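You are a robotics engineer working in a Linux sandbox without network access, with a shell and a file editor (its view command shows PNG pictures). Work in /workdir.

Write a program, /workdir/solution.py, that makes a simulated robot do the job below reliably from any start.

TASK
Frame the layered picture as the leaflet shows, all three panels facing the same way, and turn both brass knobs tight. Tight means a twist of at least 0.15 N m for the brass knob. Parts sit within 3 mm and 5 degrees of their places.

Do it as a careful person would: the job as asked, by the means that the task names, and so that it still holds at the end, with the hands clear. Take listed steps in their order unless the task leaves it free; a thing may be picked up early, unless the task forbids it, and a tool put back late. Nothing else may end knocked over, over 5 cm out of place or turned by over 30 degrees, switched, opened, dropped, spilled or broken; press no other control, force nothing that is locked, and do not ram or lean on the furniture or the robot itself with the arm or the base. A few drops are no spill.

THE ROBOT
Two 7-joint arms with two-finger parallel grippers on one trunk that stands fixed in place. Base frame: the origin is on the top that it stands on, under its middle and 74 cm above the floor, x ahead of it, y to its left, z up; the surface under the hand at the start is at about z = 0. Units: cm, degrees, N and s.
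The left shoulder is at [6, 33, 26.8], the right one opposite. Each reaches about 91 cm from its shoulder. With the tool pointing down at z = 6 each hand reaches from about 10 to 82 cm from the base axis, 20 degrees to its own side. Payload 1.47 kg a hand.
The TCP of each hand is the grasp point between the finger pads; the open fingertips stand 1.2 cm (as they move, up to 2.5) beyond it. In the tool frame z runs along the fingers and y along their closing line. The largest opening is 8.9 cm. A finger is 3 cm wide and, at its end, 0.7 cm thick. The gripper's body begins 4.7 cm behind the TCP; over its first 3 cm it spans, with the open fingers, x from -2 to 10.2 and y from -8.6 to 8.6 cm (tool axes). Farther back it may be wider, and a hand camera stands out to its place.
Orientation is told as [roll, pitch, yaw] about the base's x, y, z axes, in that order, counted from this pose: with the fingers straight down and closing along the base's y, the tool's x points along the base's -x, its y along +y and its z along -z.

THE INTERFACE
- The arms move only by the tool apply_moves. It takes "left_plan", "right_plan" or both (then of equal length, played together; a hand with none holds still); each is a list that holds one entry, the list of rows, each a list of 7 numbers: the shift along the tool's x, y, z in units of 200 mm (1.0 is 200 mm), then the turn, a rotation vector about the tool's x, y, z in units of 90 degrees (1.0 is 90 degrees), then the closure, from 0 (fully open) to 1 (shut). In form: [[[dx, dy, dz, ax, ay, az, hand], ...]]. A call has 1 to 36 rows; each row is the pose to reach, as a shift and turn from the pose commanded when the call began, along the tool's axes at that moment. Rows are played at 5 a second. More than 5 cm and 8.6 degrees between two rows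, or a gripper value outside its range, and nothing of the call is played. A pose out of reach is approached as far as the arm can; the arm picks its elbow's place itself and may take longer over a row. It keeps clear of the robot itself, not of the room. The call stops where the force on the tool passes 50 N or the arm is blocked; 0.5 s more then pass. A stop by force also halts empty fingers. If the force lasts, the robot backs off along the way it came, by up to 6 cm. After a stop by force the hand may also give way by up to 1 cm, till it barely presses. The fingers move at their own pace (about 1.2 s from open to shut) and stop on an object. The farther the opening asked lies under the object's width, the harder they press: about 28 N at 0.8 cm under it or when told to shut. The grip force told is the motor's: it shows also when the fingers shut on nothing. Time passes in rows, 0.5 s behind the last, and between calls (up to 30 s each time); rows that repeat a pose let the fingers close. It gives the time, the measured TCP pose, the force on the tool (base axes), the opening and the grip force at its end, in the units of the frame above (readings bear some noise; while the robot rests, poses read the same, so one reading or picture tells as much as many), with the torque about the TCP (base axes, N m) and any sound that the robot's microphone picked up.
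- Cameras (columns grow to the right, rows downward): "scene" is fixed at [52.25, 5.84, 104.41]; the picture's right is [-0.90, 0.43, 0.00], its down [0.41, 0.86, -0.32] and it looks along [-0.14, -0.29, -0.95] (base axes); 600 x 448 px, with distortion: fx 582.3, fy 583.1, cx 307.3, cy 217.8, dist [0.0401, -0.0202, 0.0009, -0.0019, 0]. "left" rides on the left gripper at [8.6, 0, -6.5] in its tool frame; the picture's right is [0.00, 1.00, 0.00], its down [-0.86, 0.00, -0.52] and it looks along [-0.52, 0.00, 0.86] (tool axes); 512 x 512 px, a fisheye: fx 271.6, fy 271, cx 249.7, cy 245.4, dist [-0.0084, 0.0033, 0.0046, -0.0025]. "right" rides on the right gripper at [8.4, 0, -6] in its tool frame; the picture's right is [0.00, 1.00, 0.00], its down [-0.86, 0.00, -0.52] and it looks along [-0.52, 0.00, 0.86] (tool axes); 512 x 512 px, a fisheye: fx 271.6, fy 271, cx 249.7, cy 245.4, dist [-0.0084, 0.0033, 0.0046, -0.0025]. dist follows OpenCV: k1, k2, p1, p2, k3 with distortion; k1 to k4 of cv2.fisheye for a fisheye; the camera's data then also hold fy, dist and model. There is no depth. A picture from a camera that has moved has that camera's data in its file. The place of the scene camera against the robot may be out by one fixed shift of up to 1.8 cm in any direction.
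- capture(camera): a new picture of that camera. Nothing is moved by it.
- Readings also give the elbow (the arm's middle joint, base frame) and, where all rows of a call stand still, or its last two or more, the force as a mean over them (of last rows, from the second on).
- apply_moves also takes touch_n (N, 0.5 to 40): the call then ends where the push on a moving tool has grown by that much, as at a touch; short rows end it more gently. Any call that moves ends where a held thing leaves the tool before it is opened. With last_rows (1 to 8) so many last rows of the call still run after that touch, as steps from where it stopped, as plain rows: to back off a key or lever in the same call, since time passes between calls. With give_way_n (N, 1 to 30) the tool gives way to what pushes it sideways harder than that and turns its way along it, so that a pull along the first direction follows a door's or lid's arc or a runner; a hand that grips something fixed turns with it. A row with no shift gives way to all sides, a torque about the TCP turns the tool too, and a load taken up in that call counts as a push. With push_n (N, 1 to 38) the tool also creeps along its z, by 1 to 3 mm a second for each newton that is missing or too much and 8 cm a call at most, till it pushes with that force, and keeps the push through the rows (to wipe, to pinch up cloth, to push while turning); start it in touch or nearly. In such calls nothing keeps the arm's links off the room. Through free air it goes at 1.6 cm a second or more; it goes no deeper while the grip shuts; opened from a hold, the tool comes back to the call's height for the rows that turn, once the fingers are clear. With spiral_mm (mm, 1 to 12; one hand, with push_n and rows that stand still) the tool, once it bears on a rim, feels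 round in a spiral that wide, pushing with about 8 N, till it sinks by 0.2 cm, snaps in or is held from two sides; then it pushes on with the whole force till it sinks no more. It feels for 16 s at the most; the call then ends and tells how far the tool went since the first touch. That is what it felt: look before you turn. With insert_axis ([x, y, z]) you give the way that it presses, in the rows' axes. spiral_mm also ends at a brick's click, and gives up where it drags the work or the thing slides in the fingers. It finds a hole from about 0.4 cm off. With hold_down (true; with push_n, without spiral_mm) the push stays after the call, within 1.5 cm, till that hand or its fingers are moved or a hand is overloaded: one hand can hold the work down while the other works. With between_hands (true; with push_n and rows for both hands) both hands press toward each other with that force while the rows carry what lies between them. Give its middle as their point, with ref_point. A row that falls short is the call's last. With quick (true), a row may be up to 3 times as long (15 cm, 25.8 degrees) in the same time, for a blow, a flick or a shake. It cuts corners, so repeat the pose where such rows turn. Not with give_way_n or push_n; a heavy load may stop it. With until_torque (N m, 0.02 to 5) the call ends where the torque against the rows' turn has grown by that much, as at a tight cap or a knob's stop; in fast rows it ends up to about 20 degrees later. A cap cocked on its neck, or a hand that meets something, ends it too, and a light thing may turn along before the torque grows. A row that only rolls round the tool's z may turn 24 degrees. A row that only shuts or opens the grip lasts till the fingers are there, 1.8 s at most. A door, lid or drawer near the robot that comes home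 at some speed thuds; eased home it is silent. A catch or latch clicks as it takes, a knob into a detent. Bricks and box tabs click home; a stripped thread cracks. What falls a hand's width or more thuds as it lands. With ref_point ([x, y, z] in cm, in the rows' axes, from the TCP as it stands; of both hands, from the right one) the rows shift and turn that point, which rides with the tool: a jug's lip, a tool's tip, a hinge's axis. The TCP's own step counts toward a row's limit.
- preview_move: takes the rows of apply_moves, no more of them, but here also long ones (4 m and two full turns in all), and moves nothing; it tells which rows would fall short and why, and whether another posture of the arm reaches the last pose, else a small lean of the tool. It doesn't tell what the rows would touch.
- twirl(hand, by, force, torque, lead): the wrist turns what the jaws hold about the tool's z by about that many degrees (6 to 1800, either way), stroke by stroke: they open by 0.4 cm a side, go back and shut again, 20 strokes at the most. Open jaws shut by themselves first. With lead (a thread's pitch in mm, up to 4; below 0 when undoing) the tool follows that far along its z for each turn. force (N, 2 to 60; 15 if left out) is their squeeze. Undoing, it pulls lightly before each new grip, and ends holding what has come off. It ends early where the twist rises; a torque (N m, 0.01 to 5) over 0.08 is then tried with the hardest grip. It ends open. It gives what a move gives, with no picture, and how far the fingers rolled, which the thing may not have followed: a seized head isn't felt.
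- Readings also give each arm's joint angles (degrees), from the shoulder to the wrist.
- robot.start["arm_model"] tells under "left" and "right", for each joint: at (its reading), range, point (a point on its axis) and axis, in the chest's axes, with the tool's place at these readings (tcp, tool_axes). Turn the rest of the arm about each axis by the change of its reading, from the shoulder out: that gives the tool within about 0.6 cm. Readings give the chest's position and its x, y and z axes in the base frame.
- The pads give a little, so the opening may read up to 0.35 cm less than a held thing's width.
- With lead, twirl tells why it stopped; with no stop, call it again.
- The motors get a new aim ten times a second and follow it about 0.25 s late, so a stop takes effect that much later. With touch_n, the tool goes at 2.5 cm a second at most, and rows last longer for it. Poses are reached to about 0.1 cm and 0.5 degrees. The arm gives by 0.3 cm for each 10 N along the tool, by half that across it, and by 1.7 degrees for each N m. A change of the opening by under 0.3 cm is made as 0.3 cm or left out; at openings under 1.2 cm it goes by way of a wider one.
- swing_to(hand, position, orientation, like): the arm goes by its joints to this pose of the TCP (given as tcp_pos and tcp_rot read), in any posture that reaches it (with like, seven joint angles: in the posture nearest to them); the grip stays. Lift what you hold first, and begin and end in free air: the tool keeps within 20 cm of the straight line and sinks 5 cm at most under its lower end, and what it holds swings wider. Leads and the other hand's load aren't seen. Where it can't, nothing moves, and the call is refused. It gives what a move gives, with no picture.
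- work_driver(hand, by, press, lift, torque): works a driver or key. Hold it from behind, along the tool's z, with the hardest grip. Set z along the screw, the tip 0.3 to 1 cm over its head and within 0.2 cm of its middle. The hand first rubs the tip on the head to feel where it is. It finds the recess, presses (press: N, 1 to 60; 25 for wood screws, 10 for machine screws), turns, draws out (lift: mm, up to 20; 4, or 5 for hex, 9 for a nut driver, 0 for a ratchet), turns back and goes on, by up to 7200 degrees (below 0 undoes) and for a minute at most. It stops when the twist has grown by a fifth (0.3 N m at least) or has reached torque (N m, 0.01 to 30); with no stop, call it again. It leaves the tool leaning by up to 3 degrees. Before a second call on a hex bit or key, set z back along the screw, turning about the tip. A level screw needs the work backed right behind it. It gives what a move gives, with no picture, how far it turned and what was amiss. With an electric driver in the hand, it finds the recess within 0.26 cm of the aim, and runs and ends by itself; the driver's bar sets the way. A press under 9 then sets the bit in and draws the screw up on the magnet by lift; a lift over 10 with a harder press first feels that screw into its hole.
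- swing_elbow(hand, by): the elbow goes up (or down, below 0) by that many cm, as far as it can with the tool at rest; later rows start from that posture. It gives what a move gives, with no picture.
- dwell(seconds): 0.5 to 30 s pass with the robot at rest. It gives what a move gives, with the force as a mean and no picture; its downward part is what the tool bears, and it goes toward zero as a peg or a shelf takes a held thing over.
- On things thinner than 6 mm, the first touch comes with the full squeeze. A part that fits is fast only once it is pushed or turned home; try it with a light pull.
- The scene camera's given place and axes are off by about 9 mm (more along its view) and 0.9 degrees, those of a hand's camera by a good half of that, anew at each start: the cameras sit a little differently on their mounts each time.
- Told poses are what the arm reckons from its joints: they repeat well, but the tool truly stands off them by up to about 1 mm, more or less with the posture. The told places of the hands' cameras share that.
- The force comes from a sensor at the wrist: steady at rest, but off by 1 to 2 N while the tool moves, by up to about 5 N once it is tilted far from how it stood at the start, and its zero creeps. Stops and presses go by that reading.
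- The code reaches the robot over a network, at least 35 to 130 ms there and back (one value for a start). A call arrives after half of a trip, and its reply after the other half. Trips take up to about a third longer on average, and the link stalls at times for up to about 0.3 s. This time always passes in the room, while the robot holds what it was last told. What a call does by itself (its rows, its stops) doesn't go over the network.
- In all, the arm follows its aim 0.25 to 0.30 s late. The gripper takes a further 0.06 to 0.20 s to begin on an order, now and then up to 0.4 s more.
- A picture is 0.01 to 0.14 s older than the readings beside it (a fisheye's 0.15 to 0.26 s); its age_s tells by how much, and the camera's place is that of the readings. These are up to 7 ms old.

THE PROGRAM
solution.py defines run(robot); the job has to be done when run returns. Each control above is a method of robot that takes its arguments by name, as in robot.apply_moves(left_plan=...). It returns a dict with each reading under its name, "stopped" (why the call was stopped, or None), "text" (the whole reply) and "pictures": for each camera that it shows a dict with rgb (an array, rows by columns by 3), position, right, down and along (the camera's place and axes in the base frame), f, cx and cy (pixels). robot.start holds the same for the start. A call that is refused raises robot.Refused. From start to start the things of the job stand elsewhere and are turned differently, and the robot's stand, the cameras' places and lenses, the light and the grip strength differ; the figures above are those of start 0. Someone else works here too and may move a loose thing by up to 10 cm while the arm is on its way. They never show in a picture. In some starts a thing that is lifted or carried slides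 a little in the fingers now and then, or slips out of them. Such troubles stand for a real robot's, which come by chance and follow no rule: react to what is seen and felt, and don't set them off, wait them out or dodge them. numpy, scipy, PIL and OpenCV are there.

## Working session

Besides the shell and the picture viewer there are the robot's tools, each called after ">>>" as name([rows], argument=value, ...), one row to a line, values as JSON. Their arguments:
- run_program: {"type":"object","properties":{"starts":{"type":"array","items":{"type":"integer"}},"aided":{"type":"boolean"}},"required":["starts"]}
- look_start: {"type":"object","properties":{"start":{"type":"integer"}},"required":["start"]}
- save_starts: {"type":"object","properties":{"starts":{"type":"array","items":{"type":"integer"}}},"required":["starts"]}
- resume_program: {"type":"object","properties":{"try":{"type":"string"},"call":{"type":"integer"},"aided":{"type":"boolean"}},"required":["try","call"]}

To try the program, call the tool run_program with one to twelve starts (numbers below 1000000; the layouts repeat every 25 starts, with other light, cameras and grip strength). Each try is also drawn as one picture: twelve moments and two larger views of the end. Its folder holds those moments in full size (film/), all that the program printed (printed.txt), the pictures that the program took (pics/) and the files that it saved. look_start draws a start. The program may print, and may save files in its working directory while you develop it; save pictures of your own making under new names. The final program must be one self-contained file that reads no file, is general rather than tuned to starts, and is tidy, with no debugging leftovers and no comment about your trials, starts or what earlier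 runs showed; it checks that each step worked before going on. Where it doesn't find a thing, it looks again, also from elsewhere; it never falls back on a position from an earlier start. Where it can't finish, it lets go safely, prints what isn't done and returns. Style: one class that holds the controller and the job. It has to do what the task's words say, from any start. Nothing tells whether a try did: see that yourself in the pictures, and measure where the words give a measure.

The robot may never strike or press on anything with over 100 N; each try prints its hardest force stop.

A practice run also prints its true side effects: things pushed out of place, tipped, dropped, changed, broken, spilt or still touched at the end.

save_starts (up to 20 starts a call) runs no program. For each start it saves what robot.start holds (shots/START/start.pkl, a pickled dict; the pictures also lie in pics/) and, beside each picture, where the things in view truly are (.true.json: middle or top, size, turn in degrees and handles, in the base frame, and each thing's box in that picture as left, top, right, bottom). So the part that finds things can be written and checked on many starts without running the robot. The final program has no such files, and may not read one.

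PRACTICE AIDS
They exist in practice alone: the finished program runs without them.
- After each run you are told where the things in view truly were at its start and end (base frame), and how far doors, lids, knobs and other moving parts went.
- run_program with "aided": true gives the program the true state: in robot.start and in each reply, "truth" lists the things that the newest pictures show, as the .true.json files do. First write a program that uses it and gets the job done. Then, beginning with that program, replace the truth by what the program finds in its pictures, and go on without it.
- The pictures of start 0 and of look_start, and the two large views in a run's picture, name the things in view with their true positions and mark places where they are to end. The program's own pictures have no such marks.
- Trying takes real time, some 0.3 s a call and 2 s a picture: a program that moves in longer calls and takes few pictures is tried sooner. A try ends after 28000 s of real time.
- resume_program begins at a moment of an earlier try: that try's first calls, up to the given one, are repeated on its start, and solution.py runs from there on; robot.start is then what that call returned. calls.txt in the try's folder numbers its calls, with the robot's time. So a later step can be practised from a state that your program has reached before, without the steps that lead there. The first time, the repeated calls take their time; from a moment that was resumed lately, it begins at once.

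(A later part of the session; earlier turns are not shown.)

```bash
cd /workdir && cat src/4_job.py
```

```text
    # ------------------------------------------------------------ the survey

    def survey(self):
        """Looks the table over from high up and finds the things on it."""
        for hand in ('left', 'right'):
            self.move(hand, shift(z=42 - self.tool(hand)[2, 3]) @ self.tool(hand))
        views = []
        for spin in (0, 30, -30):
            views += self.overview(self.swing, spin)
            if self.map_table(views):
                return
        raise RuntimeError('the leaflet, the plinth and the rack were not all found')

    def overview(self, go, spin):
        """Gives views of the whole table, with the hands turned by `spin`; `go` takes an arm to a posture."""
        for hand, *stop in SURVEY:
            tools = self.ready_pose(hand, *stop)[None] @ turn('z', spin)
            (cost,), (posture,) = self.postures(hand, [tools], self.hand_solid(hand), self.obstacles(hand), 1)
            if cost < np.inf:
                go(hand, posture)
                yield self.snap(hand)

    def map_table(self, views):
        """Finds the table and the things in the views. False if the leaflet, the plinth or the rack is missing."""
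        self.things = []
        if not self.find('leaflet', views):
            return False
        self.find_table(views)
        if not self.find('plinth', views):
            return False
        self.fit(self.plinth, views, (10, 6, 4, 3, 2, 1.5), FLAT, HANDS)
        self.calibrated = {'right'}
        # The rack is told from the board by the panels that stand in it.
        while not self.all_of(*PANELS) and self.find('rack', views):
            for kind in reversed(PANELS):
                self.find(kind, views)
        self.things = self.others([rack for rack in self.all_of('rack') if len(self.family(rack)) == 1])
        for kind in ('board', 'rail', 'post', 'post', 'knob', 'knob'):
            self.find(kind, views)
        for panel in self.all_of(*PANELS):
            self.face(panel, views)
        self.calibrated = set()
        return bool(self.all_of('rack'))

    def find_again(self, thing, views):
        """Looks in the views for a thing that has left its place. True if it was found."""
        if len(self.family(thing)) > 1:
            return self.find_laden(thing, self.nearest_views(views, middle_of(thing), 3))
        known, self.things = self.things, self.others([thing])
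        guesses = list(self.tumbled_poses(views, thing)) if thing.kind in ('post', 'rail', *PANELS) else []
        guesses += self.perched_poses(thing) if thing.kind in PANELS else []
        found = self.find(thing.kind, views, guesses)
        self.things = known
        if found:
            turns = (0, 180) if thing.kind in ('plinth', 'rack') else (0,)
            self.relocate(thing, min(found.pose @ turn('z', turns), key=lambda pose: apart(pose, thing.pose)[1]))
            thing.base, thing.fallen, thing.failed = found.base, False, []
        return found is not None

    def find_laden(self, base, views):
        """Looks for a base with all that sits in it, in ever wider rings round its last place."""
        before = base.pose
        for radius in np.arange(1.2, 12, 2):
            poses = [before @ flat_pose(*point, yaw) for point in circle(0, 0, radius, int(3 * radius) + 2) for yaw in (-7, 0, 7)]
            if self.best_fit(base, poses, views, (18, *WIDE), FLAT).match > 0.45:
                return True
        self.relocate(base, before)
        return False

    def search(self, thing):
        """Looks for a thing that isn't where it was thought to be: round that place, then all over
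        the table, then round each of the other things."""
        def round_about(other, count):
            return itertools.islice(self.look_round(middle_of(other) * (1, 1, 0) + circle(0, 2, 10), 32), count)

        nearby, views = round_about(thing, 4), []
        for more in (itertools.islice(nearby, 2), nearby, self.overview(self.travel, 20),
                     *(round_about(other, 3) for other in self.all_of('board', 'plinth', 'rack'))):
            views += more
            if self.find_again(thing, views):
                return
        raise RuntimeError(f'the {thing.kind} was not found')

    def locate(self, thing):
        """Makes sure where the thing is."""
        for _ in range(3):
            if not thing.fallen and self.examine(thing):
                return
            self.search(thing.base if thing.base and not self.examine(thing.base) else thing)
        raise RuntimeError(f'the {thing.kind} could not be made out')

    def next_of(self, kind):
        """A thing of this kind that isn't in the frame yet; one that lies comes before one that stands."""
        if all(thing.done for thing in self.all_of(kind)):
            landmark = self.next_of('rack') if kind in PANELS else (self.all_of('board') or [self.plinth])[0]
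            missing = new_thing(kind, landmark.pose)
            self.search(missing)
            self.things.append(missing)
        return min((thing for thing in self.all_of(kind) if not thing.done), key=lambda thing: thing.pose[2, 2])

    def calibrate(self, hand):
        """Finds how the hand's camera sits on its mount, from views of the plinth."""
        if hand in self.calibrated:
            return
        self.calibrated.add(hand)
        for _ in range(3):
            mount = self.mount[hand]
            looks = self.look_round(corners(solid_of(self.plinth))[0, 1::2], 22, [self.plinth], [hand], 2.0)
            if self.fit(self.plinth, list(itertools.islice(looks, 4)), (10, 6, 4, 3, 2, 1.5), FLAT, (hand,)).match > 0.5:
                return
            self.mount[hand] = mount
            self.search(self.plinth)
        self.calibrated.remove(hand)
        raise RuntimeError(f'the {hand} camera could not be calibrated')

    # ------------------------------------------------------------ places

    def goals(self, kind):
        """The places in the frame that are open to a part of this kind."""
        plinth, top = self.plinth, PLINTH_TOP + POST_HEIGHT
        if kind == 'rail':
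            poses = [flat_pose(0, 0, top + RAIL_HEIGHT / 2, yaw) for yaw in (0, 180)]
            return [new_spot(plinth, poses, STUD_TOP - POST_HEIGHT, final=True)]
        if kind in PANELS:
            groove = shift(0, (PANELS.index(kind) - 1) * GROOVE_PITCH, PLINTH_TOP)
            spots = [new_spot(plinth, [turn('z', yaw) @ groove], POST_HEIGHT, (0, 1, 2, 4), final=True)
                     for yaw in (0, 180)]
            return [spot for spot in spots if all(apart(spot_pose(spot, spot.poses[0]), panel.pose)[1] < 90
                                                  for panel in self.all_of(*PANELS) if panel.done)]
        if kind == 'post':
            spots = [new_spot(plinth, [turn('z', yaw) @ shift(-SOCKET, 0, PLINTH_TOP)], TENON, final=True)
                     for yaw in (0, 180)]
        else:
            spots = [new_spot(plinth, shift(x, 0, top + RAIL_HEIGHT - KNOB_BASE) @ SPINS, 1.0, final=True)
                     for x in (SOCKET, -SOCKET)]
        return [spot for spot in spots if all(apart(spot_pose(spot, spot.poses[0]), twin.pose)[0] > 5
                                              for twin in self.all_of(kind) if twin.done)]

    def rests(self, thing):
        """The places where a part may be put down to be grasped anew."""
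        if thing.kind in PANELS:
            # Laid across the posts, a panel has room for a finger under its upper edge.
            across = [flat_pose(0, 0, PLINTH_TOP + POST_HEIGHT + 0.2, yaw) @ turn('x', face)
                      @ shift(*-middle_of(new_thing(thing.kind, np.eye(4)))) for yaw in (0, 180) for face in (90, -90)]
            return [new_spot(rack, [slot], RACK_TOP - RACK_FLOOR) for rack in self.all_of('rack')
                    for slot in self.free_slots(rack)] + [new_spot(self.plinth, [pose], 3, costs=20) for pose in across]
        places = [flat_pose(x, y, 0, yaw) for x, y in self.bare_places(thing) for yaw in range(0, 360, 45)]
        if thing.kind == 'rail':
            return [new_spot(None, [pose @ shift(z=RAIL_HEIGHT / 2)]) for pose in places]
        if thing.kind == 'knob':
            return [knob_spot(pose, tilt) for pose in places[::8] for tilt in (0, 90)]
        lying = [new_spot(None, [pose @ shift(z=1) @ turn('y', side) @ shift(-0.2, 0, -POST_HEIGHT / 2)])
                 for pose in places for side in (90, -90)]
        if thing.misses:
            return lying + [new_spot(None, [pose @ shift(z=TENON)], costs=10) for pose in places]
        return lying + [new_spot(socket.base, [socket.poses[0] @ turn('z', 180)], TENON) for socket in self.goals('post')]

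    def bare_places(self, thing):
        """Places on the bare table, near the plinth, with room for the thing and the hand."""
        bare = self.bare & ~self.footprint(np.vstack([TRUNK] + [solid_of(t) for t in self.others([thing])]), 0)
        room = cv2.distanceTransform(bare.astype(np.uint8), cv2.DIST_L2, 5) * CELL
        needed = np.linalg.norm(corners(solid_of(thing)) - middle_of(thing), axis=-1).max()
        reach = np.min([np.abs(np.linalg.norm(GRID - SHOULDER[hand][:2], axis=-1) - 45) for hand in HANDS], 0)
        near = np.min([np.linalg.norm(GRID - point[:2], axis=-1) for point in (0 * X, *SHOULDER.values())], 0)
        cost = (np.maximum(reach - 15, 0) + np.maximum(24 - near, 0)
                + np.linalg.norm(GRID - self.plinth.pose[:2, 3], axis=-1) / 10)
        score = np.where(room > needed, np.minimum(room, needed + 8) - cost, -np.inf)
        places = []
        while len(places) < 2 and score.max() > -np.inf:
            places.append(GRID[np.unravel_index(score.argmax(), score.shape)].astype(float))
            score[np.linalg.norm(GRID - places[-1], axis=-1) < 15] = -np.inf
        return places

    def source(self, thing):
        """The place where the thing is now. It may give a little to fingers that come aslant: a panel
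        leans in its slot, and a part that lies rolls."""
        base = thing.base or thing
        depth = TENON if thing.kind in ('post', *PANELS) and thing.pose[2, 2] > 0.9 else OVER_RACK * (thing.kind in PANELS)
        for goal in self.goals(thing.kind):
            offset = (thing.pose - spot_pose(goal, goal.poses[0]))[:3, 3]
            if thing.kind in PANELS and np.linalg.norm(offset[:2]) < 5 and offset[2] > -0.5:
                depth = STUD_TOP - offset[2] if offset[2] > 3 else POST_HEIGHT
            elif np.linalg.norm(offset[:2]) < 1 and offset[2] > -0.5:
                depth = max(depth, goal.depth - offset[2], 0.5)
        if thing.kind == 'knob':
            thing.pose = pose_along(thing.pose[:3, 3], thing.pose[:3, 2], Z)
            return new_spot(thing, SPINS, depth)
        if on_edge(thing):
            leans = np.array([0, -3, 3, -6, 6, -8, 8])
            return new_spot(base, inverse(base.pose) @ upright(thing) @ turn('x', leans), depth, costs=np.abs(leans) / 7)
        rolls = np.array([0] if depth or thing.kind in PANELS else [0, -7, 7, -13, 13])
        return new_spot(thing, turn('x' if thing.kind == 'rail' else 'z', rolls), depth, costs=0.6 * np.abs(rolls))
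```

```bash
cd /workdir && cat src/5_skills.py
```

```text
    # ------------------------------------------------------------ handling a part

    def examine(self, thing):
        """Looks at a thing from close by and fits its pose. False if it isn't there."""
        points, before = corners(solid_of(thing)).reshape(-1, 3), [other.pose for other in self.things]
        points = points[points[:, 2] >= np.median(points[:, 2])]
        looks = self.look_round(points, 15 if thing.kind == 'knob' else 19, [thing])
        views = [next(looks)]
        while True:
            views.append(next(looks))
            fit = self.fit_closely(thing, views)
            sure = (self.face(thing, views) > 1 if thing.kind in PANELS else
                    thing.pose[2, 2] > 0.985 if thing.kind == 'knob' else thing.kind != 'post' or fit.lead > 8)
            if fit.match < 0.3 or sure and fit.match > 0.5 or len(views) == 4:
                break
        if fit.match < 0.38:
            for other, pose in zip(self.things, before):
                other.pose = pose
            return False
        if thing.kind == 'knob' and sure:
            self.best_fit(thing, [shift(*thing.pose[:3, 3])], views, (3, 2, 1.5), (1, 1, 1, 0.01, 0.01, 0.01))
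        if thing.kind in PANELS and middle_of(thing)[2] < 0.55:
            self.best_fit(thing, [laid_flat(thing)], views, (5, 3, 2, 1.5), LAID)
        return True

    def fit_closely(self, thing, views):
        """Fits a thing whose pose is roughly known, and its base, to near views."""
        if thing.base:
            self.fit(thing.base, views, slack=FLAT)
        if in_rack(thing):
            return [self.fit_in_rack(panel, views) for panel in self.family(thing.base)[1:] + [thing]][-1]
        reaches = (5, 3, 2, 1.5) if thing.base else (10, 7, 5, 3, 2, 1.5)
        slack = FLAT if thing.kind in ('plinth', 'rack') else LOOSE
        fit = self.best_fit(thing, lookalikes(thing), views, reaches, slack)
        if thing.kind == 'knob' or fit.match > 0.72:
            return fit
        # Shaken a little, a fit that has caught on the wrong edges finds the right ones.
        for steps in np.random.default_rng(0).normal(0, 0.3, (2, 8, 6)) * slack * (np.arange(8) > 0)[:, None]:
            middle = shift(*middle_of(thing))
            self.best_fit(thing, [middle @ twist(step) @ inverse(middle) @ pose
                                  for step in steps for pose in lookalikes(thing)], views, reaches, slack)
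        return self.best_fit(thing, lookalikes(thing), views, reaches[-3:], slack)

    def fit_in_rack(self, panel, views):
        """Fits a panel that stands in a slot, where it can only lean a little."""
        self.face(panel, views)
        return self.best_fit(panel, upright(panel) @ turn('x', np.arange(-8, 9, 2)), views, (4, 3, 2, 1.5), SLOTTED)

    def face(self, panel, views):
        """Turns the panel's pose round if its paint is seen on the other side. Gives how sure that is."""
        xs = np.linspace(-8, 8, 17)
        points, vote = place(panel.pose, np.column_stack([xs, 0 * xs, panel_top(panel.kind, xs) - 1.6])), 0.0
        for view in views:
            camera = self.camera(view)
            pixels, sight = project(view.lens, camera, points), camera[:3, 3] - points
            screens = np.vstack([view.robot] + [solid_of(thing) for thing in self.others([panel])])
            seen = (sample(view.inside, pixels) > 0) & ~hidden(points, camera[:3, 3], grown(screens, 0.2))
            facing = -unit(sight) @ panel.pose[:3, 1]
            weight = seen * np.sign(facing) * ramp(np.abs(facing), 0.15, 0.5) * 20 / np.linalg.norm(sight, axis=1)
            vote += weight @ (sample(self.material(view, [panel.kind]), pixels) / 255 - 0.3)
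        if vote < -0.5:
            panel.pose = panel.pose @ turn('z', 180)
        return abs(vote)

    def reach_for(self, thing, way):
        """Brings the open fingers round the thing. Gives the pose that it will have once they shut."""
        hand, grasp = way.hand, way.grasp
        self.calibrate(hand)
        self.grip(hand, grasp.opening)
        self.travel(hand, way.joints)
        if not self.refresh(thing.base or thing, self.snap(hand)):
            raise RuntimeError(f'the {thing.kind} is no longer where it was')
        pose = spot_pose(way.spot, way.pose)
        entry = pose @ grasp.pose
        if on_edge(thing):
            # The hand leans to pass a taller neighbour, and rights itself before it grips.
            entry = shift(*(0.7 * (thing.pose @ grasp.pose - entry) @ (0, 0, PAD_MIDDLE, 1))[:3]) @ entry
            pose = upright(thing) @ turn('x', np.clip(step_between(upright(thing), pose)[3], -2, 2))
        near, far = way_out(entry, way.spot.depth)
        if thing.kind in PANELS and abs(entry[2, 1]) > 0.3:
            near = entry @ shift(z=-4)
        self.move(hand, far)
        self.glide(hand, near, entry, pose @ grasp.pose, pace=0.5, touch_n=5)
        if apart(self.tool(hand), pose @ grasp.pose)[0] > 0.3:
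            self.glide(hand, near, far)
            raise RuntimeError(f'the fingers met something on their way to the {thing.kind}')
        if thing.kind in PANELS and grasp.width > 1:
            self.skim(hand, entry, (fingertip(grasp.opening) - fingertip(grasp.width)) * entry[2, 2])
        return pose

    def pick(self, thing, way):
        """Takes the thing up. The grasp counts as a failed one till the thing has come free."""
        hand, grasp = way.hand, way.grasp
        thing.failed.append(grasp)
        pose = self.reach_for(thing, way)
        near, far = way_out(self.commanded(hand), way.spot.depth)
        self.grip(hand, 0)
        if abs(self.width(hand) - grasp.width + 0.03) > 0.35:
            self.grip(hand, min(max(self.width(hand) + 1, grasp.opening), FULL_OPENING))
            self.glide(hand, near, far)
            raise RuntimeError(f'the {thing.kind} was not grasped')
        thing.hand, thing.grasp, thing.hold = hand, grasp, inverse(self.tool(hand)) @ pose
        if not self.glide(hand, near, pace=0.4, touch_n=15):
            self.glide(hand, pose @ grasp.pose, pace=0.2, touch_n=18)
            self.let_go(thing)
            self.glide(hand, near, far)
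            raise RuntimeError(f'the {thing.kind} does not come free')
        thing.base, thing.failed = None, []
        self.move(hand, far, pace=0.5, touch_n=10)

    def push(self, panel):
        """Pushes a lying panel with the shut fingers to where there is room for them."""
        hand, posture, start, end = self.plan_push(panel)
        self.grip(hand, 0)
        self.travel(hand, posture)
        if self.glide(hand, shift(z=1) @ start, pace=0.5, touch_n=4):
            self.skim(hand, start, 0.05)
            panel.pose, panel.fallen = shift(*(0.7 * (end - start)[:2, 3])) @ panel.pose, True
            end = end @ inverse(start) @ self.commanded(hand)
            # The panel catches now and then; short, light pushes free it and leave the rack in its place.
            for _ in range(6):
                if self.glide(hand, end, pace=0.3, touch_n=3):
                    break
        self.move(hand, *way_out(self.tool(hand), OVER_RACK), pace=1)

    def ways_for_held(self, thing, spots):
        """The ways to the spots for a thing as it now sits in the fingers."""
        grasp = Record(**{**vars(thing.grasp), 'pose': inverse(thing.hold)})
        return [way for spot in spots for way in self.ways(thing, spot, thing.hand, [grasp], -0.05)]

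    def check_hold(self, thing, way, view):
        """Corrects a held thing's pose in the fingers by the view, and makes sure that it hasn't slid."""
        seen = self.refresh(thing, view)
        distance, angle = apart(way.grasp.pose, inverse(thing.hold))
        strict = thing.kind in (*PANELS, 'knob') and way.spot.final and not thing.misses
        if way.spot.base and not seen or distance > (0.22 if strict else 0.7) or angle > 4:
            raise RuntimeError(f'the {thing.kind} has slid in the fingers')

    def line_up(self, thing, way):
        """Brings the held thing over its place, by what the camera shows of both. Gives the tool's
        pose for that place."""
        self.travel(way.hand, way.joints)
        for close in (False, True):
            view = self.snap(way.hand)
            # A panel's corner is hard to tell from a stud next to it; it is seen better while it is levelled.
            if thing.kind not in PANELS or not (close or thing.misses % 2):
                self.check_hold(thing, way, view)
            if way.spot.base and not self.refresh(way.spot.base, view):
                self.locate(way.spot.base)
                raise RuntimeError(f'the {way.spot.base.kind} has been moved')
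            tool = spot_pose(way.spot, way.pose) @ inverse(thing.hold)
            if not way.spot.base:
                break
            self.move(way.hand, way_out(tool, way.spot.depth - way.drop)[0], pace=1.5)
        return tool

    def level_out(self, panel):
        """Presses a held panel's lower edge on a level surface, which turns it straight in the fingers
        and shows how deep it sits in them."""
        hand, plinth = panel.hand, self.plinth
        ledges = [flat_pose(0, y, PLINTH_TOP, yaw) for y in (-3.4, 3.4) for yaw in (0, 180)]
        bare = [flat_pose(x, y, 0, yaw) for x, y in self.bare_places(panel) for yaw in range(0, 360, 45)]
        ways = (self.ways_for_held(panel, [new_spot(plinth, ledges, POST_HEIGHT)])
                or self.ways_for_held(panel, [new_spot(None, [pose], 4) for pose in bare]))
        if not ways:
            return
        way = min(ways, key=lambda way: way.cost)
        self.travel(hand, way.joints)
        pose = spot_pose(way.spot, way.pose)
        self.glide(hand, shift(z=3) @ pose @ way.grasp.pose, pace=0.5, touch_n=6)
        if not self.glide(hand, shift(z=-2.3) @ pose @ way.grasp.pose, pace=0.15, touch_n=13):
            panel.hold, panel.pose = inverse(self.tool(hand)) @ pose, pose
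            self.refresh(panel, self.snap(hand))
        self.move(hand, way_out(self.tool(hand), way.spot.depth)[1], pace=2)

    def put(self, thing, way):
        hand, spot = way.hand, way.spot
        tool = self.line_up(thing, way)
        if thing.kind in PANELS and spot.final:
            tool = self.thread_in(thing, tool, spot.depth - way.drop)
        elif spot.depth and way.pose[2, 2] > 0.5:
            tool = self.feel_in(thing, tool, spot)
        if thing.kind == 'knob' and spot.final:
            thing.hand, thing.base = None, spot.base
            self.glide(hand, shift(z=-0.1) @ self.commanded(hand))
            return self.tighten(thing, way)
        force = 10 if thing.kind == 'post' and spot.depth else 5
        if self.glide(hand, shift(z=0.6) @ tool, pace=0.3, touch_n=force):
            self.glide(hand, shift(z=-0.5) @ tool, pace=0.12, touch_n=force - 1)
        # Once it is well in, it can be let go; the next look tells whether it has gone all the way.
        if spot.depth and self.tool(hand)[2, 3] > tool[2, 3] + 0.55 * min(spot.depth, 5):
            self.move(hand, *way_out(tool, spot.depth - way.drop), pace=1)
            raise RuntimeError(f'the {thing.kind} stuck on its way in')
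        self.let_go(thing)
        thing.base = spot.base
        if spot.depth:
            thing.pose = shift(z=-way.drop) @ spot_pose(spot, way.pose)
        self.move(hand, *way_out(self.commanded(hand), spot.depth - way.drop))

    def thread_in(self, panel, tool, depth):
        """Enters a panel into its grooves corner first: the lower corner goes in with room to spare
        and nudges its post outward, which makes room for the other. Gives the tool's pose for the
        panel's place."""
        hand, side = panel.hand, np.sign(place(inverse(panel.hold), HAND_CAMERA)[0])
        near, far = ((0, 0), (0, 0), (0, 1), (0, -1), (1, 1), (-1, -1))[panel.misses % 6]
        pose = tool @ panel.hold @ flat_pose(0, 0.08 * (near + far), 0, 0.5 * side * (near - far))
        corner = shift(z=depth) @ pose @ shift(side * PANEL_HALF)
        path = [corner @ shift(side * x, 0, z) @ turn('y', side * tilt) @ shift(-side * PANEL_HALF) @ inverse(panel.hold)
                for x, z, tilt in ((-0.25, 0.4, 5), (-0.25, -0.8, 5), (0.25, -0.8, 4.5), (0.25, -0.8, 0), (0, -1, 0))]
        self.move(hand, path[0], pace=1)
        if not self.glide(hand, *path[1:], pace=0.12, touch_n=2.5):
            self.move(hand, shift(z=3) @ self.tool(hand), pace=0.5)
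            raise RuntimeError(f'the {panel.kind} missed its grooves')
        return pose @ inverse(panel.hold)

    def let_go(self, thing):
        hand, thing.hand = thing.hand, None
        self.grip(hand, thing.grasp.opening)

    def feel_in(self, thing, tool, spot):
        """Lowers the held thing till it has entered its seat. Where it lands on the rim, it is
        wiggled, and then tried again a little aside. Gives the tool's pose for the place found."""
        height, stride, wiggle, entered = {'post': (-TENON, 0.12, 2.5, 0.4), 'knob': (KNOB_BASE, 0.3, 0, 0.14)
                                           }.get(thing.kind, (0, 0.15, 0.5, 0.45))
        hand, foot = thing.hand, thing.hold @ shift(z=height)
        for hop in sorted(itertools.product(range(-2, 3), repeat=2), key=np.linalg.norm)[:13]:
            rim = shift(*(spot.base.pose[:2, :2] @ hop * stride), spot.depth) @ tool
            self.hover(hand, shift(z=0.3) @ rim, foot[:3, 3])
            self.glide(hand, shift(z=-1.1) @ self.commanded(hand), pace=0.12, touch_n=4 if wiggle else 3)
            if wiggle and self.tool(hand)[2, 3] > rim[2, 3] - entered:
                self.play(hand, [shift(z=-0.03 * k) @ self.commanded(hand) @ foot @ turn('z', wiggle * np.sin(k * np.pi / 3))
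                                 @ inverse(foot) for k in range(1, 25)], touch_n=7)
            if self.tool(hand)[2, 3] < rim[2, 3] - entered:
                return shift(*((self.commanded(hand) - tool) @ foot)[:2, 3]) @ tool
            self.glide(hand, shift(z=0.5) @ self.commanded(hand))
        self.move(hand, shift(z=4) @ rim)
        raise RuntimeError(f'the {thing.kind} does not go into its place')

    def tighten(self, knob, way):
        """Turns the knob, which sits on its stud between the fingers, stroke by stroke: briskly with
        a light grip till it binds, then slowly with a firm one, till the wrist has twice felt it tight."""
        hand, middle, seat = way.hand, self.commanded(way.hand), self.seat(knob)
        stops = 0
        for _ in range(26):
            self.grip(hand, 0 if stops else way.grasp.width - 0.4)
            if self.width(hand) < way.grasp.width - 0.3:
                break
            self.roll(hand, middle @ turn('z', STROKE / 2), 4 if stops else 20, until_torque=TIGHT_NM if stops else 0.08)
            stops = stops + 1 if 'torque' in (self.reading['stopped'] or '') else 0
            self.grip(hand, way.grasp.opening)
            knob.tight = stops == 3
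            if knob.tight:
                break
            self.roll(hand, middle @ turn('z', -STROKE / 2), 23)
            middle = shift(z=max(-THREAD * STROKE / 360, (seat @ way.grasp.pose - middle)[2, 3])) @ middle
            self.glide(hand, middle @ turn('z', -STROKE / 2))
        knob.pose = middle @ inverse(way.grasp.pose)
        self.move(hand, shift(z=6) @ self.commanded(hand))

    # ------------------------------------------------------------ the job

    def seat(self, thing):
        """The nearest of the poses in which a part is to end."""
        poses = [spot_pose(goal, pose) for goal in self.goals(thing.kind)
                 for pose, drop in zip(goal.poses, goal.drops) if not drop]
        seat = min(poses, key=lambda pose: np.dot(apart(pose, thing.pose), (10, 1)))
        return pose_along(seat[:3, 3], Z, thing.pose[:3, 0]) if thing.kind == 'knob' else seat

    def advance(self, thing):
        """Looks how things stand with a part and takes the step that comes next."""
        if thing.hand:
            return self.put(thing, self.second_way(thing))
        thing.misses = 0
        self.locate(thing)
        seat = self.seat(thing)
        # A part that is this near its place, and as low, is held there by its socket, grooves or studs.
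        offset = np.abs(middle_of(thing) - middle_of(new_thing(thing.kind, seat)))
        if np.all(offset < (0.5, 0.5, 0.28)) and (thing.tight if thing.kind == 'knob' else apart(seat, thing.pose)[1] < 4):
            thing.pose = seat @ twist(np.clip(step_between(seat, thing.pose), -PLAY, PLAY))
            thing.done, thing.base = True, self.plinth
        elif thing.kind == 'knob' and np.all(offset < (0.6, 0.6, 1.1)):
            ways = [way for hand in HANDS for way in self.ways(thing, self.source(thing), hand, GRASPS['knob'][:1], -0.2)]
            way = cheapest(ways, 'the knob cannot be reached')
            self.reach_for(thing, way)
            self.tighten(thing, way)
        elif transfer := self.plan(thing):
            self.pick(thing, transfer.pick)
            self.put(thing, transfer.put)
        elif thing.kind in PANELS and not on_edge(thing) and middle_of(thing)[2] < 5:
            self.push(thing)
        else:
            raise RuntimeError(f'no way was found to take hold of the {thing.kind}')

    def second_way(self, thing):
        """Where to take a part that is still held after a step went wrong: to its goal once more,
        or to a rest, to be grasped anew."""
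        thing.misses += 1
        if thing.kind in PANELS:
            self.level_out(thing)
        hopeful = thing.grasp.exact and thing.misses <= {'knob': 0, 'post': 2, 'rail': 2}.get(thing.kind, 5)
        return cheapest(hopeful and self.ways_for_held(thing, self.goals(thing.kind))
                        or self.ways_for_held(thing, self.rests(thing)), f'there is no place for the {thing.kind}')

    def install(self, kind):
        """Brings one part of this kind to its place; after a step that went wrong it looks again."""
        thing = None
        for _ in range(14):
            try:
                thing = thing or self.next_of(kind)
                self.advance(thing)
                if thing.done:
                    return
            except (RuntimeError, self.robot.Refused) as trouble:
                if self.bumps > 2:
                    raise
                print(f'Trying again: {trouble}.')
        raise RuntimeError(f'the {kind} could not be brought to its place')

    def stand_back(self):
        """Sets down what is still held and takes the hands away from the work."""
        for hand in HANDS:
            for thing in self.held(hand):
                with contextlib.suppress(RuntimeError, self.robot.Refused):
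                    self.travel(hand, cheapest(self.ways_for_held(thing, self.rests(thing)), 'no room').joints)
                with contextlib.suppress(RuntimeError, self.robot.Refused):
                    self.glide(hand, shift(z=-self.tool(hand)[2, 3]) @ self.tool(hand), pace=0.4, touch_n=4)
                thing.hand = None
                self.grip(hand, thing.grasp.opening)
                self.glide(hand, shift(z=10) @ self.tool(hand))
        for hand in HANDS if self.all_of('plinth') else ():
            with contextlib.suppress(RuntimeError, self.robot.Refused):
                self.park(hand)

    def run(self):
        try:
            self.survey()
            for kind in self.steps_left():
                self.install(kind)
            print('The picture is framed and both knobs are tight.')
        except (RuntimeError, self.robot.Refused) as trouble:
            print(f'Stopping: {trouble}. Not in place yet: {", ".join(self.steps_left())}.')
        self.stand_back()


def run(robot):
    PictureFramer(robot).run()
```

```bash
cd /workdir && cat dev/debug.py | head -120; grep -n "" runs/039_start819/calls.txt | sed -n 645,658p | cut -c1-400
```

```text
# ======================= DEV ONLY =======================
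import pickle, time, traceback, os
np.set_printoptions(precision=2, suppress=True, linewidth=200)
RESUME = None
LOG = []
def log(*a):
    with open('log.txt', 'a') as f: print(*a, file=f)
import builtins
def print(*a, file=None):
    builtins.print(*a, file=file)
    if file is None: log('!!', *a)
class Spy:
    def __init__(s, robot): s.r = robot; s.start = robot.start; s.Refused = robot.Refused; s.n = RESUME[1] if RESUME else 0; s.truth = {}; s.pics = 0
    def __getattr__(s, name):
        def call(**k):
            s.n += 1
            try: r = getattr(s.r, name)(**k)
            except s.r.Refused as e:
                s.n -= 1; log(f'   #{s.n} {name} REFUSED {str(e)[:300]}', np.round(k.get('like', [])), np.round(k.get('position', []))); raise
            if 'truth' in r: s.truth = r['truth']
            h = k.get('hand') or next((x[:-5] for x in k if x.endswith('_plan')), None)
            if name == 'capture': s.pics += 1
            if h and name != 'preview_move':
                o = {a: b for a, b in k.items() if not a.endswith('_plan') and a not in ('hand', 'position', 'orientation', 'like')}
                dev = np.abs(np.array(r[h + '_joint angles']) - k['like']).max() if 'like' in k else 0
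                log(f"   #{s.n} t{r['time_s']:.0f} {name[:5]} {h[0]} {o or ''} p{np.array(r[h + '_tcp_pos'])} F{np.round(r[h + '_wrist_force'], 1)} w{r[h + '_grip_width']}",
                    f"UNLIKE {np.round(k['like'])} {np.round(r[h + '_joint angles'])}" if dev > 12 else '', 'STOP ' + r['stopped'].replace('the force on the tool changed by as much as was asked','touch').split('; the commanded')[0][:200] if r['stopped'] else '',
                    *[f'{a}={b}' for a, b in r.items() if a not in s.start and a not in ('stopped', 'text', 'truth') and 'mean force' not in a and 'joints allow' not in a and not a.startswith('stopped')])
                if 'until_torque' in k: log('       torque', r[h + '_wrist_torque'], np.round(r[h + '_joint angles']))
                if name == 'twirl' or 'spiral_mm' in k: log('      ', [l for l in r['text'].split('\n') if not l.startswith(('left_', 'right_', 'chest', 'time'))], r[h + '_wrist_torque'])
            return r
        return call
class Dev(PictureFramer):
    def err(s, t):
        c = [u for u in s.robot.truth if t.kind in u['name'].split()[-1:] + u['name'].split()[:1]]
        if not c: return ''
        u = min(c, key=lambda u: np.linalg.norm(middle_of(t) - u['centre']))
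        return f"err{middle_of(t) - u['centre']} tilt {angle_between(t.pose[:3, 2], Z):.1f}/{u['tilt']}"
    def note(s, r):
        ok = super().note(r)
        for t in s.things:
            if t.hand and s.robot.truth and 'pictures' not in r or t.hand and s.robot.truth and not r['pictures']: log('         held', s.err(t))
        return ok
    def state(s): return {k: v for k, v in s.__dict__.items() if k != 'robot'}
    def snap(s, hand):
        v = super().snap(hand); os.makedirs('st', exist_ok=True)
        pickle.dump((s.state(), v), open(f'st/v{s.robot.n}.pkl', 'wb')); return v
    def refresh(s, t, view):
        b = t.pose; ok = super().refresh(t, view); a = t.pose
        f = s.fit(t, [view], (2,), (1e-4,) * 6)
        log(f'  #{s.robot.n} refresh {t.kind} {ok} m{f.match:.2f} seen{f.seen:.0f}', step_between(b, a), s.err(t)); return ok
    def best_fit(s, *a, **k):
        s.last_fit = super().best_fit(*a, **k); return s.last_fit
    def examine(s, t):
        ok = super().examine(t); f = s.last_fit
        log(f' #{s.robot.n} examine {t.kind} {ok} m{f.match:.2f} lead{f.lead:.1f}', middle_of(t), s.err(t)); return ok
    def pick(s, t, w):
        log(f' #{s.robot.n} pick {t.kind} {w.hand} cost{w.cost:.1f} lean{angle_between((spot_pose(w.spot, w.pose) @ w.grasp.pose)[:3, 2], -Z):.0f}', w.joints.round(), 'grasp', w.grasp.pose[:3, 3], w.grasp.pose[:3, 2]); return super().pick(t, w)
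    def put(s, t, w):
        pickle.dump((s.state(), t, w), open(f'st/p{s.robot.n}.pkl', 'wb'))
        log(f' #{s.robot.n} put {t.kind} final={w.spot.final} cost{w.cost:.1f} lean{angle_between((spot_pose(w.spot, w.pose) @ w.grasp.pose)[:3, 2], -Z):.0f}', w.joints.round()); return super().put(t, w)
    def find_again(s, t, views):
        ok = super().find_again(t, views); log(f' #{s.robot.n} find_again {t.kind} {len(views)} {ok}', middle_of(t), s.err(t)); return ok
    def calibrate(s, h):
        if h not in s.calibrated: super().calibrate(h); log(' calibrated', h, s.mount[h][:3, 3], s.err(s.all_of('plinth')[0]))
    def survey(s):
        if not s.things:
            super().survey(); log('survey', *[f'{t.kind}{s.err(t)[3:].split(" tilt")[0]}' for t in s.things])
    def push(s, t): log(f' #{s.robot.n} push'); super().push(t); log(f' #{s.robot.n} pushed', s.err(t))
    def level_out(s, t): log(f' #{s.robot.n} level_out'); return super().level_out(t)
    def install(s, kind):
        os.makedirs('st', exist_ok=True); pickle.dump(s.state(), open(f'st/s{s.robot.n}.pkl', 'wb'))
        log(f"#{s.robot.n} INSTALL {kind} t{s.reading['time_s']:.0f}"); return super().install(kind)
def run(robot):
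    F = Dev(Spy(robot)); t0 = time.time(); os.makedirs('st', exist_ok=True)
    try:
        if RESUME:
            d = f'/workdir/runs/{RESUME[0]}/st/'
            if os.path.exists(d + f's{RESUME[1]}.pkl'): F.__dict__.update(pickle.load(open(d + f's{RESUME[1]}.pkl', 'rb')))
            elif not os.path.exists(d + f'p{RESUME[1]}.pkl'): F.__dict__.update(pickle.load(open(d + f'v{RESUME[1]}.pkl', 'rb'))[0])
            for p in F.things: vars(p).setdefault('failed', []); vars(p).setdefault('tight', False); vars(p).setdefault('fallen', False)
            F.balked = {h: [] for h in HANDS}
            if F.things and 'experiment' in globals(): return experiment(F)
            if not F.things:
                st, t, w = pickle.load(open(d + f'p{RESUME[1]}.pkl', 'rb')); F.__dict__.update(st)
                if 'experiment' in globals(): return experiment(F, t, w)
                F.put(t, w)
        whole(F) if 'whole' in globals() else F.run()
    except Exception: log(traceback.format_exc()); print(traceback.format_exc().splitlines()[-1])
    print('done', sum(t.done for t in F.things), 'calls', F.robot.n, 'pics', F.robot.pics, 'real', round(time.time() - t0), 'cpu', round(time.process_time()))
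645:645 1138.1 s capture
646:646 1139.0 s apply_moves
647:647 1142.8 s apply_moves
648:648 1144.3 s apply_moves
649:649 1145.4 s apply_moves
650:650 1148.6 s apply_moves
651:651 1153.8 s swing_to
652:652 1155.4 s apply_moves
653:653 1156.5 s dwell
654:654 1156.7 s capture
655:655 1161.7 s apply_moves
656:656 1163.8 s apply_moves
657:657 1165.0 s apply_moves
658:658 1166.3 s apply_moves
```

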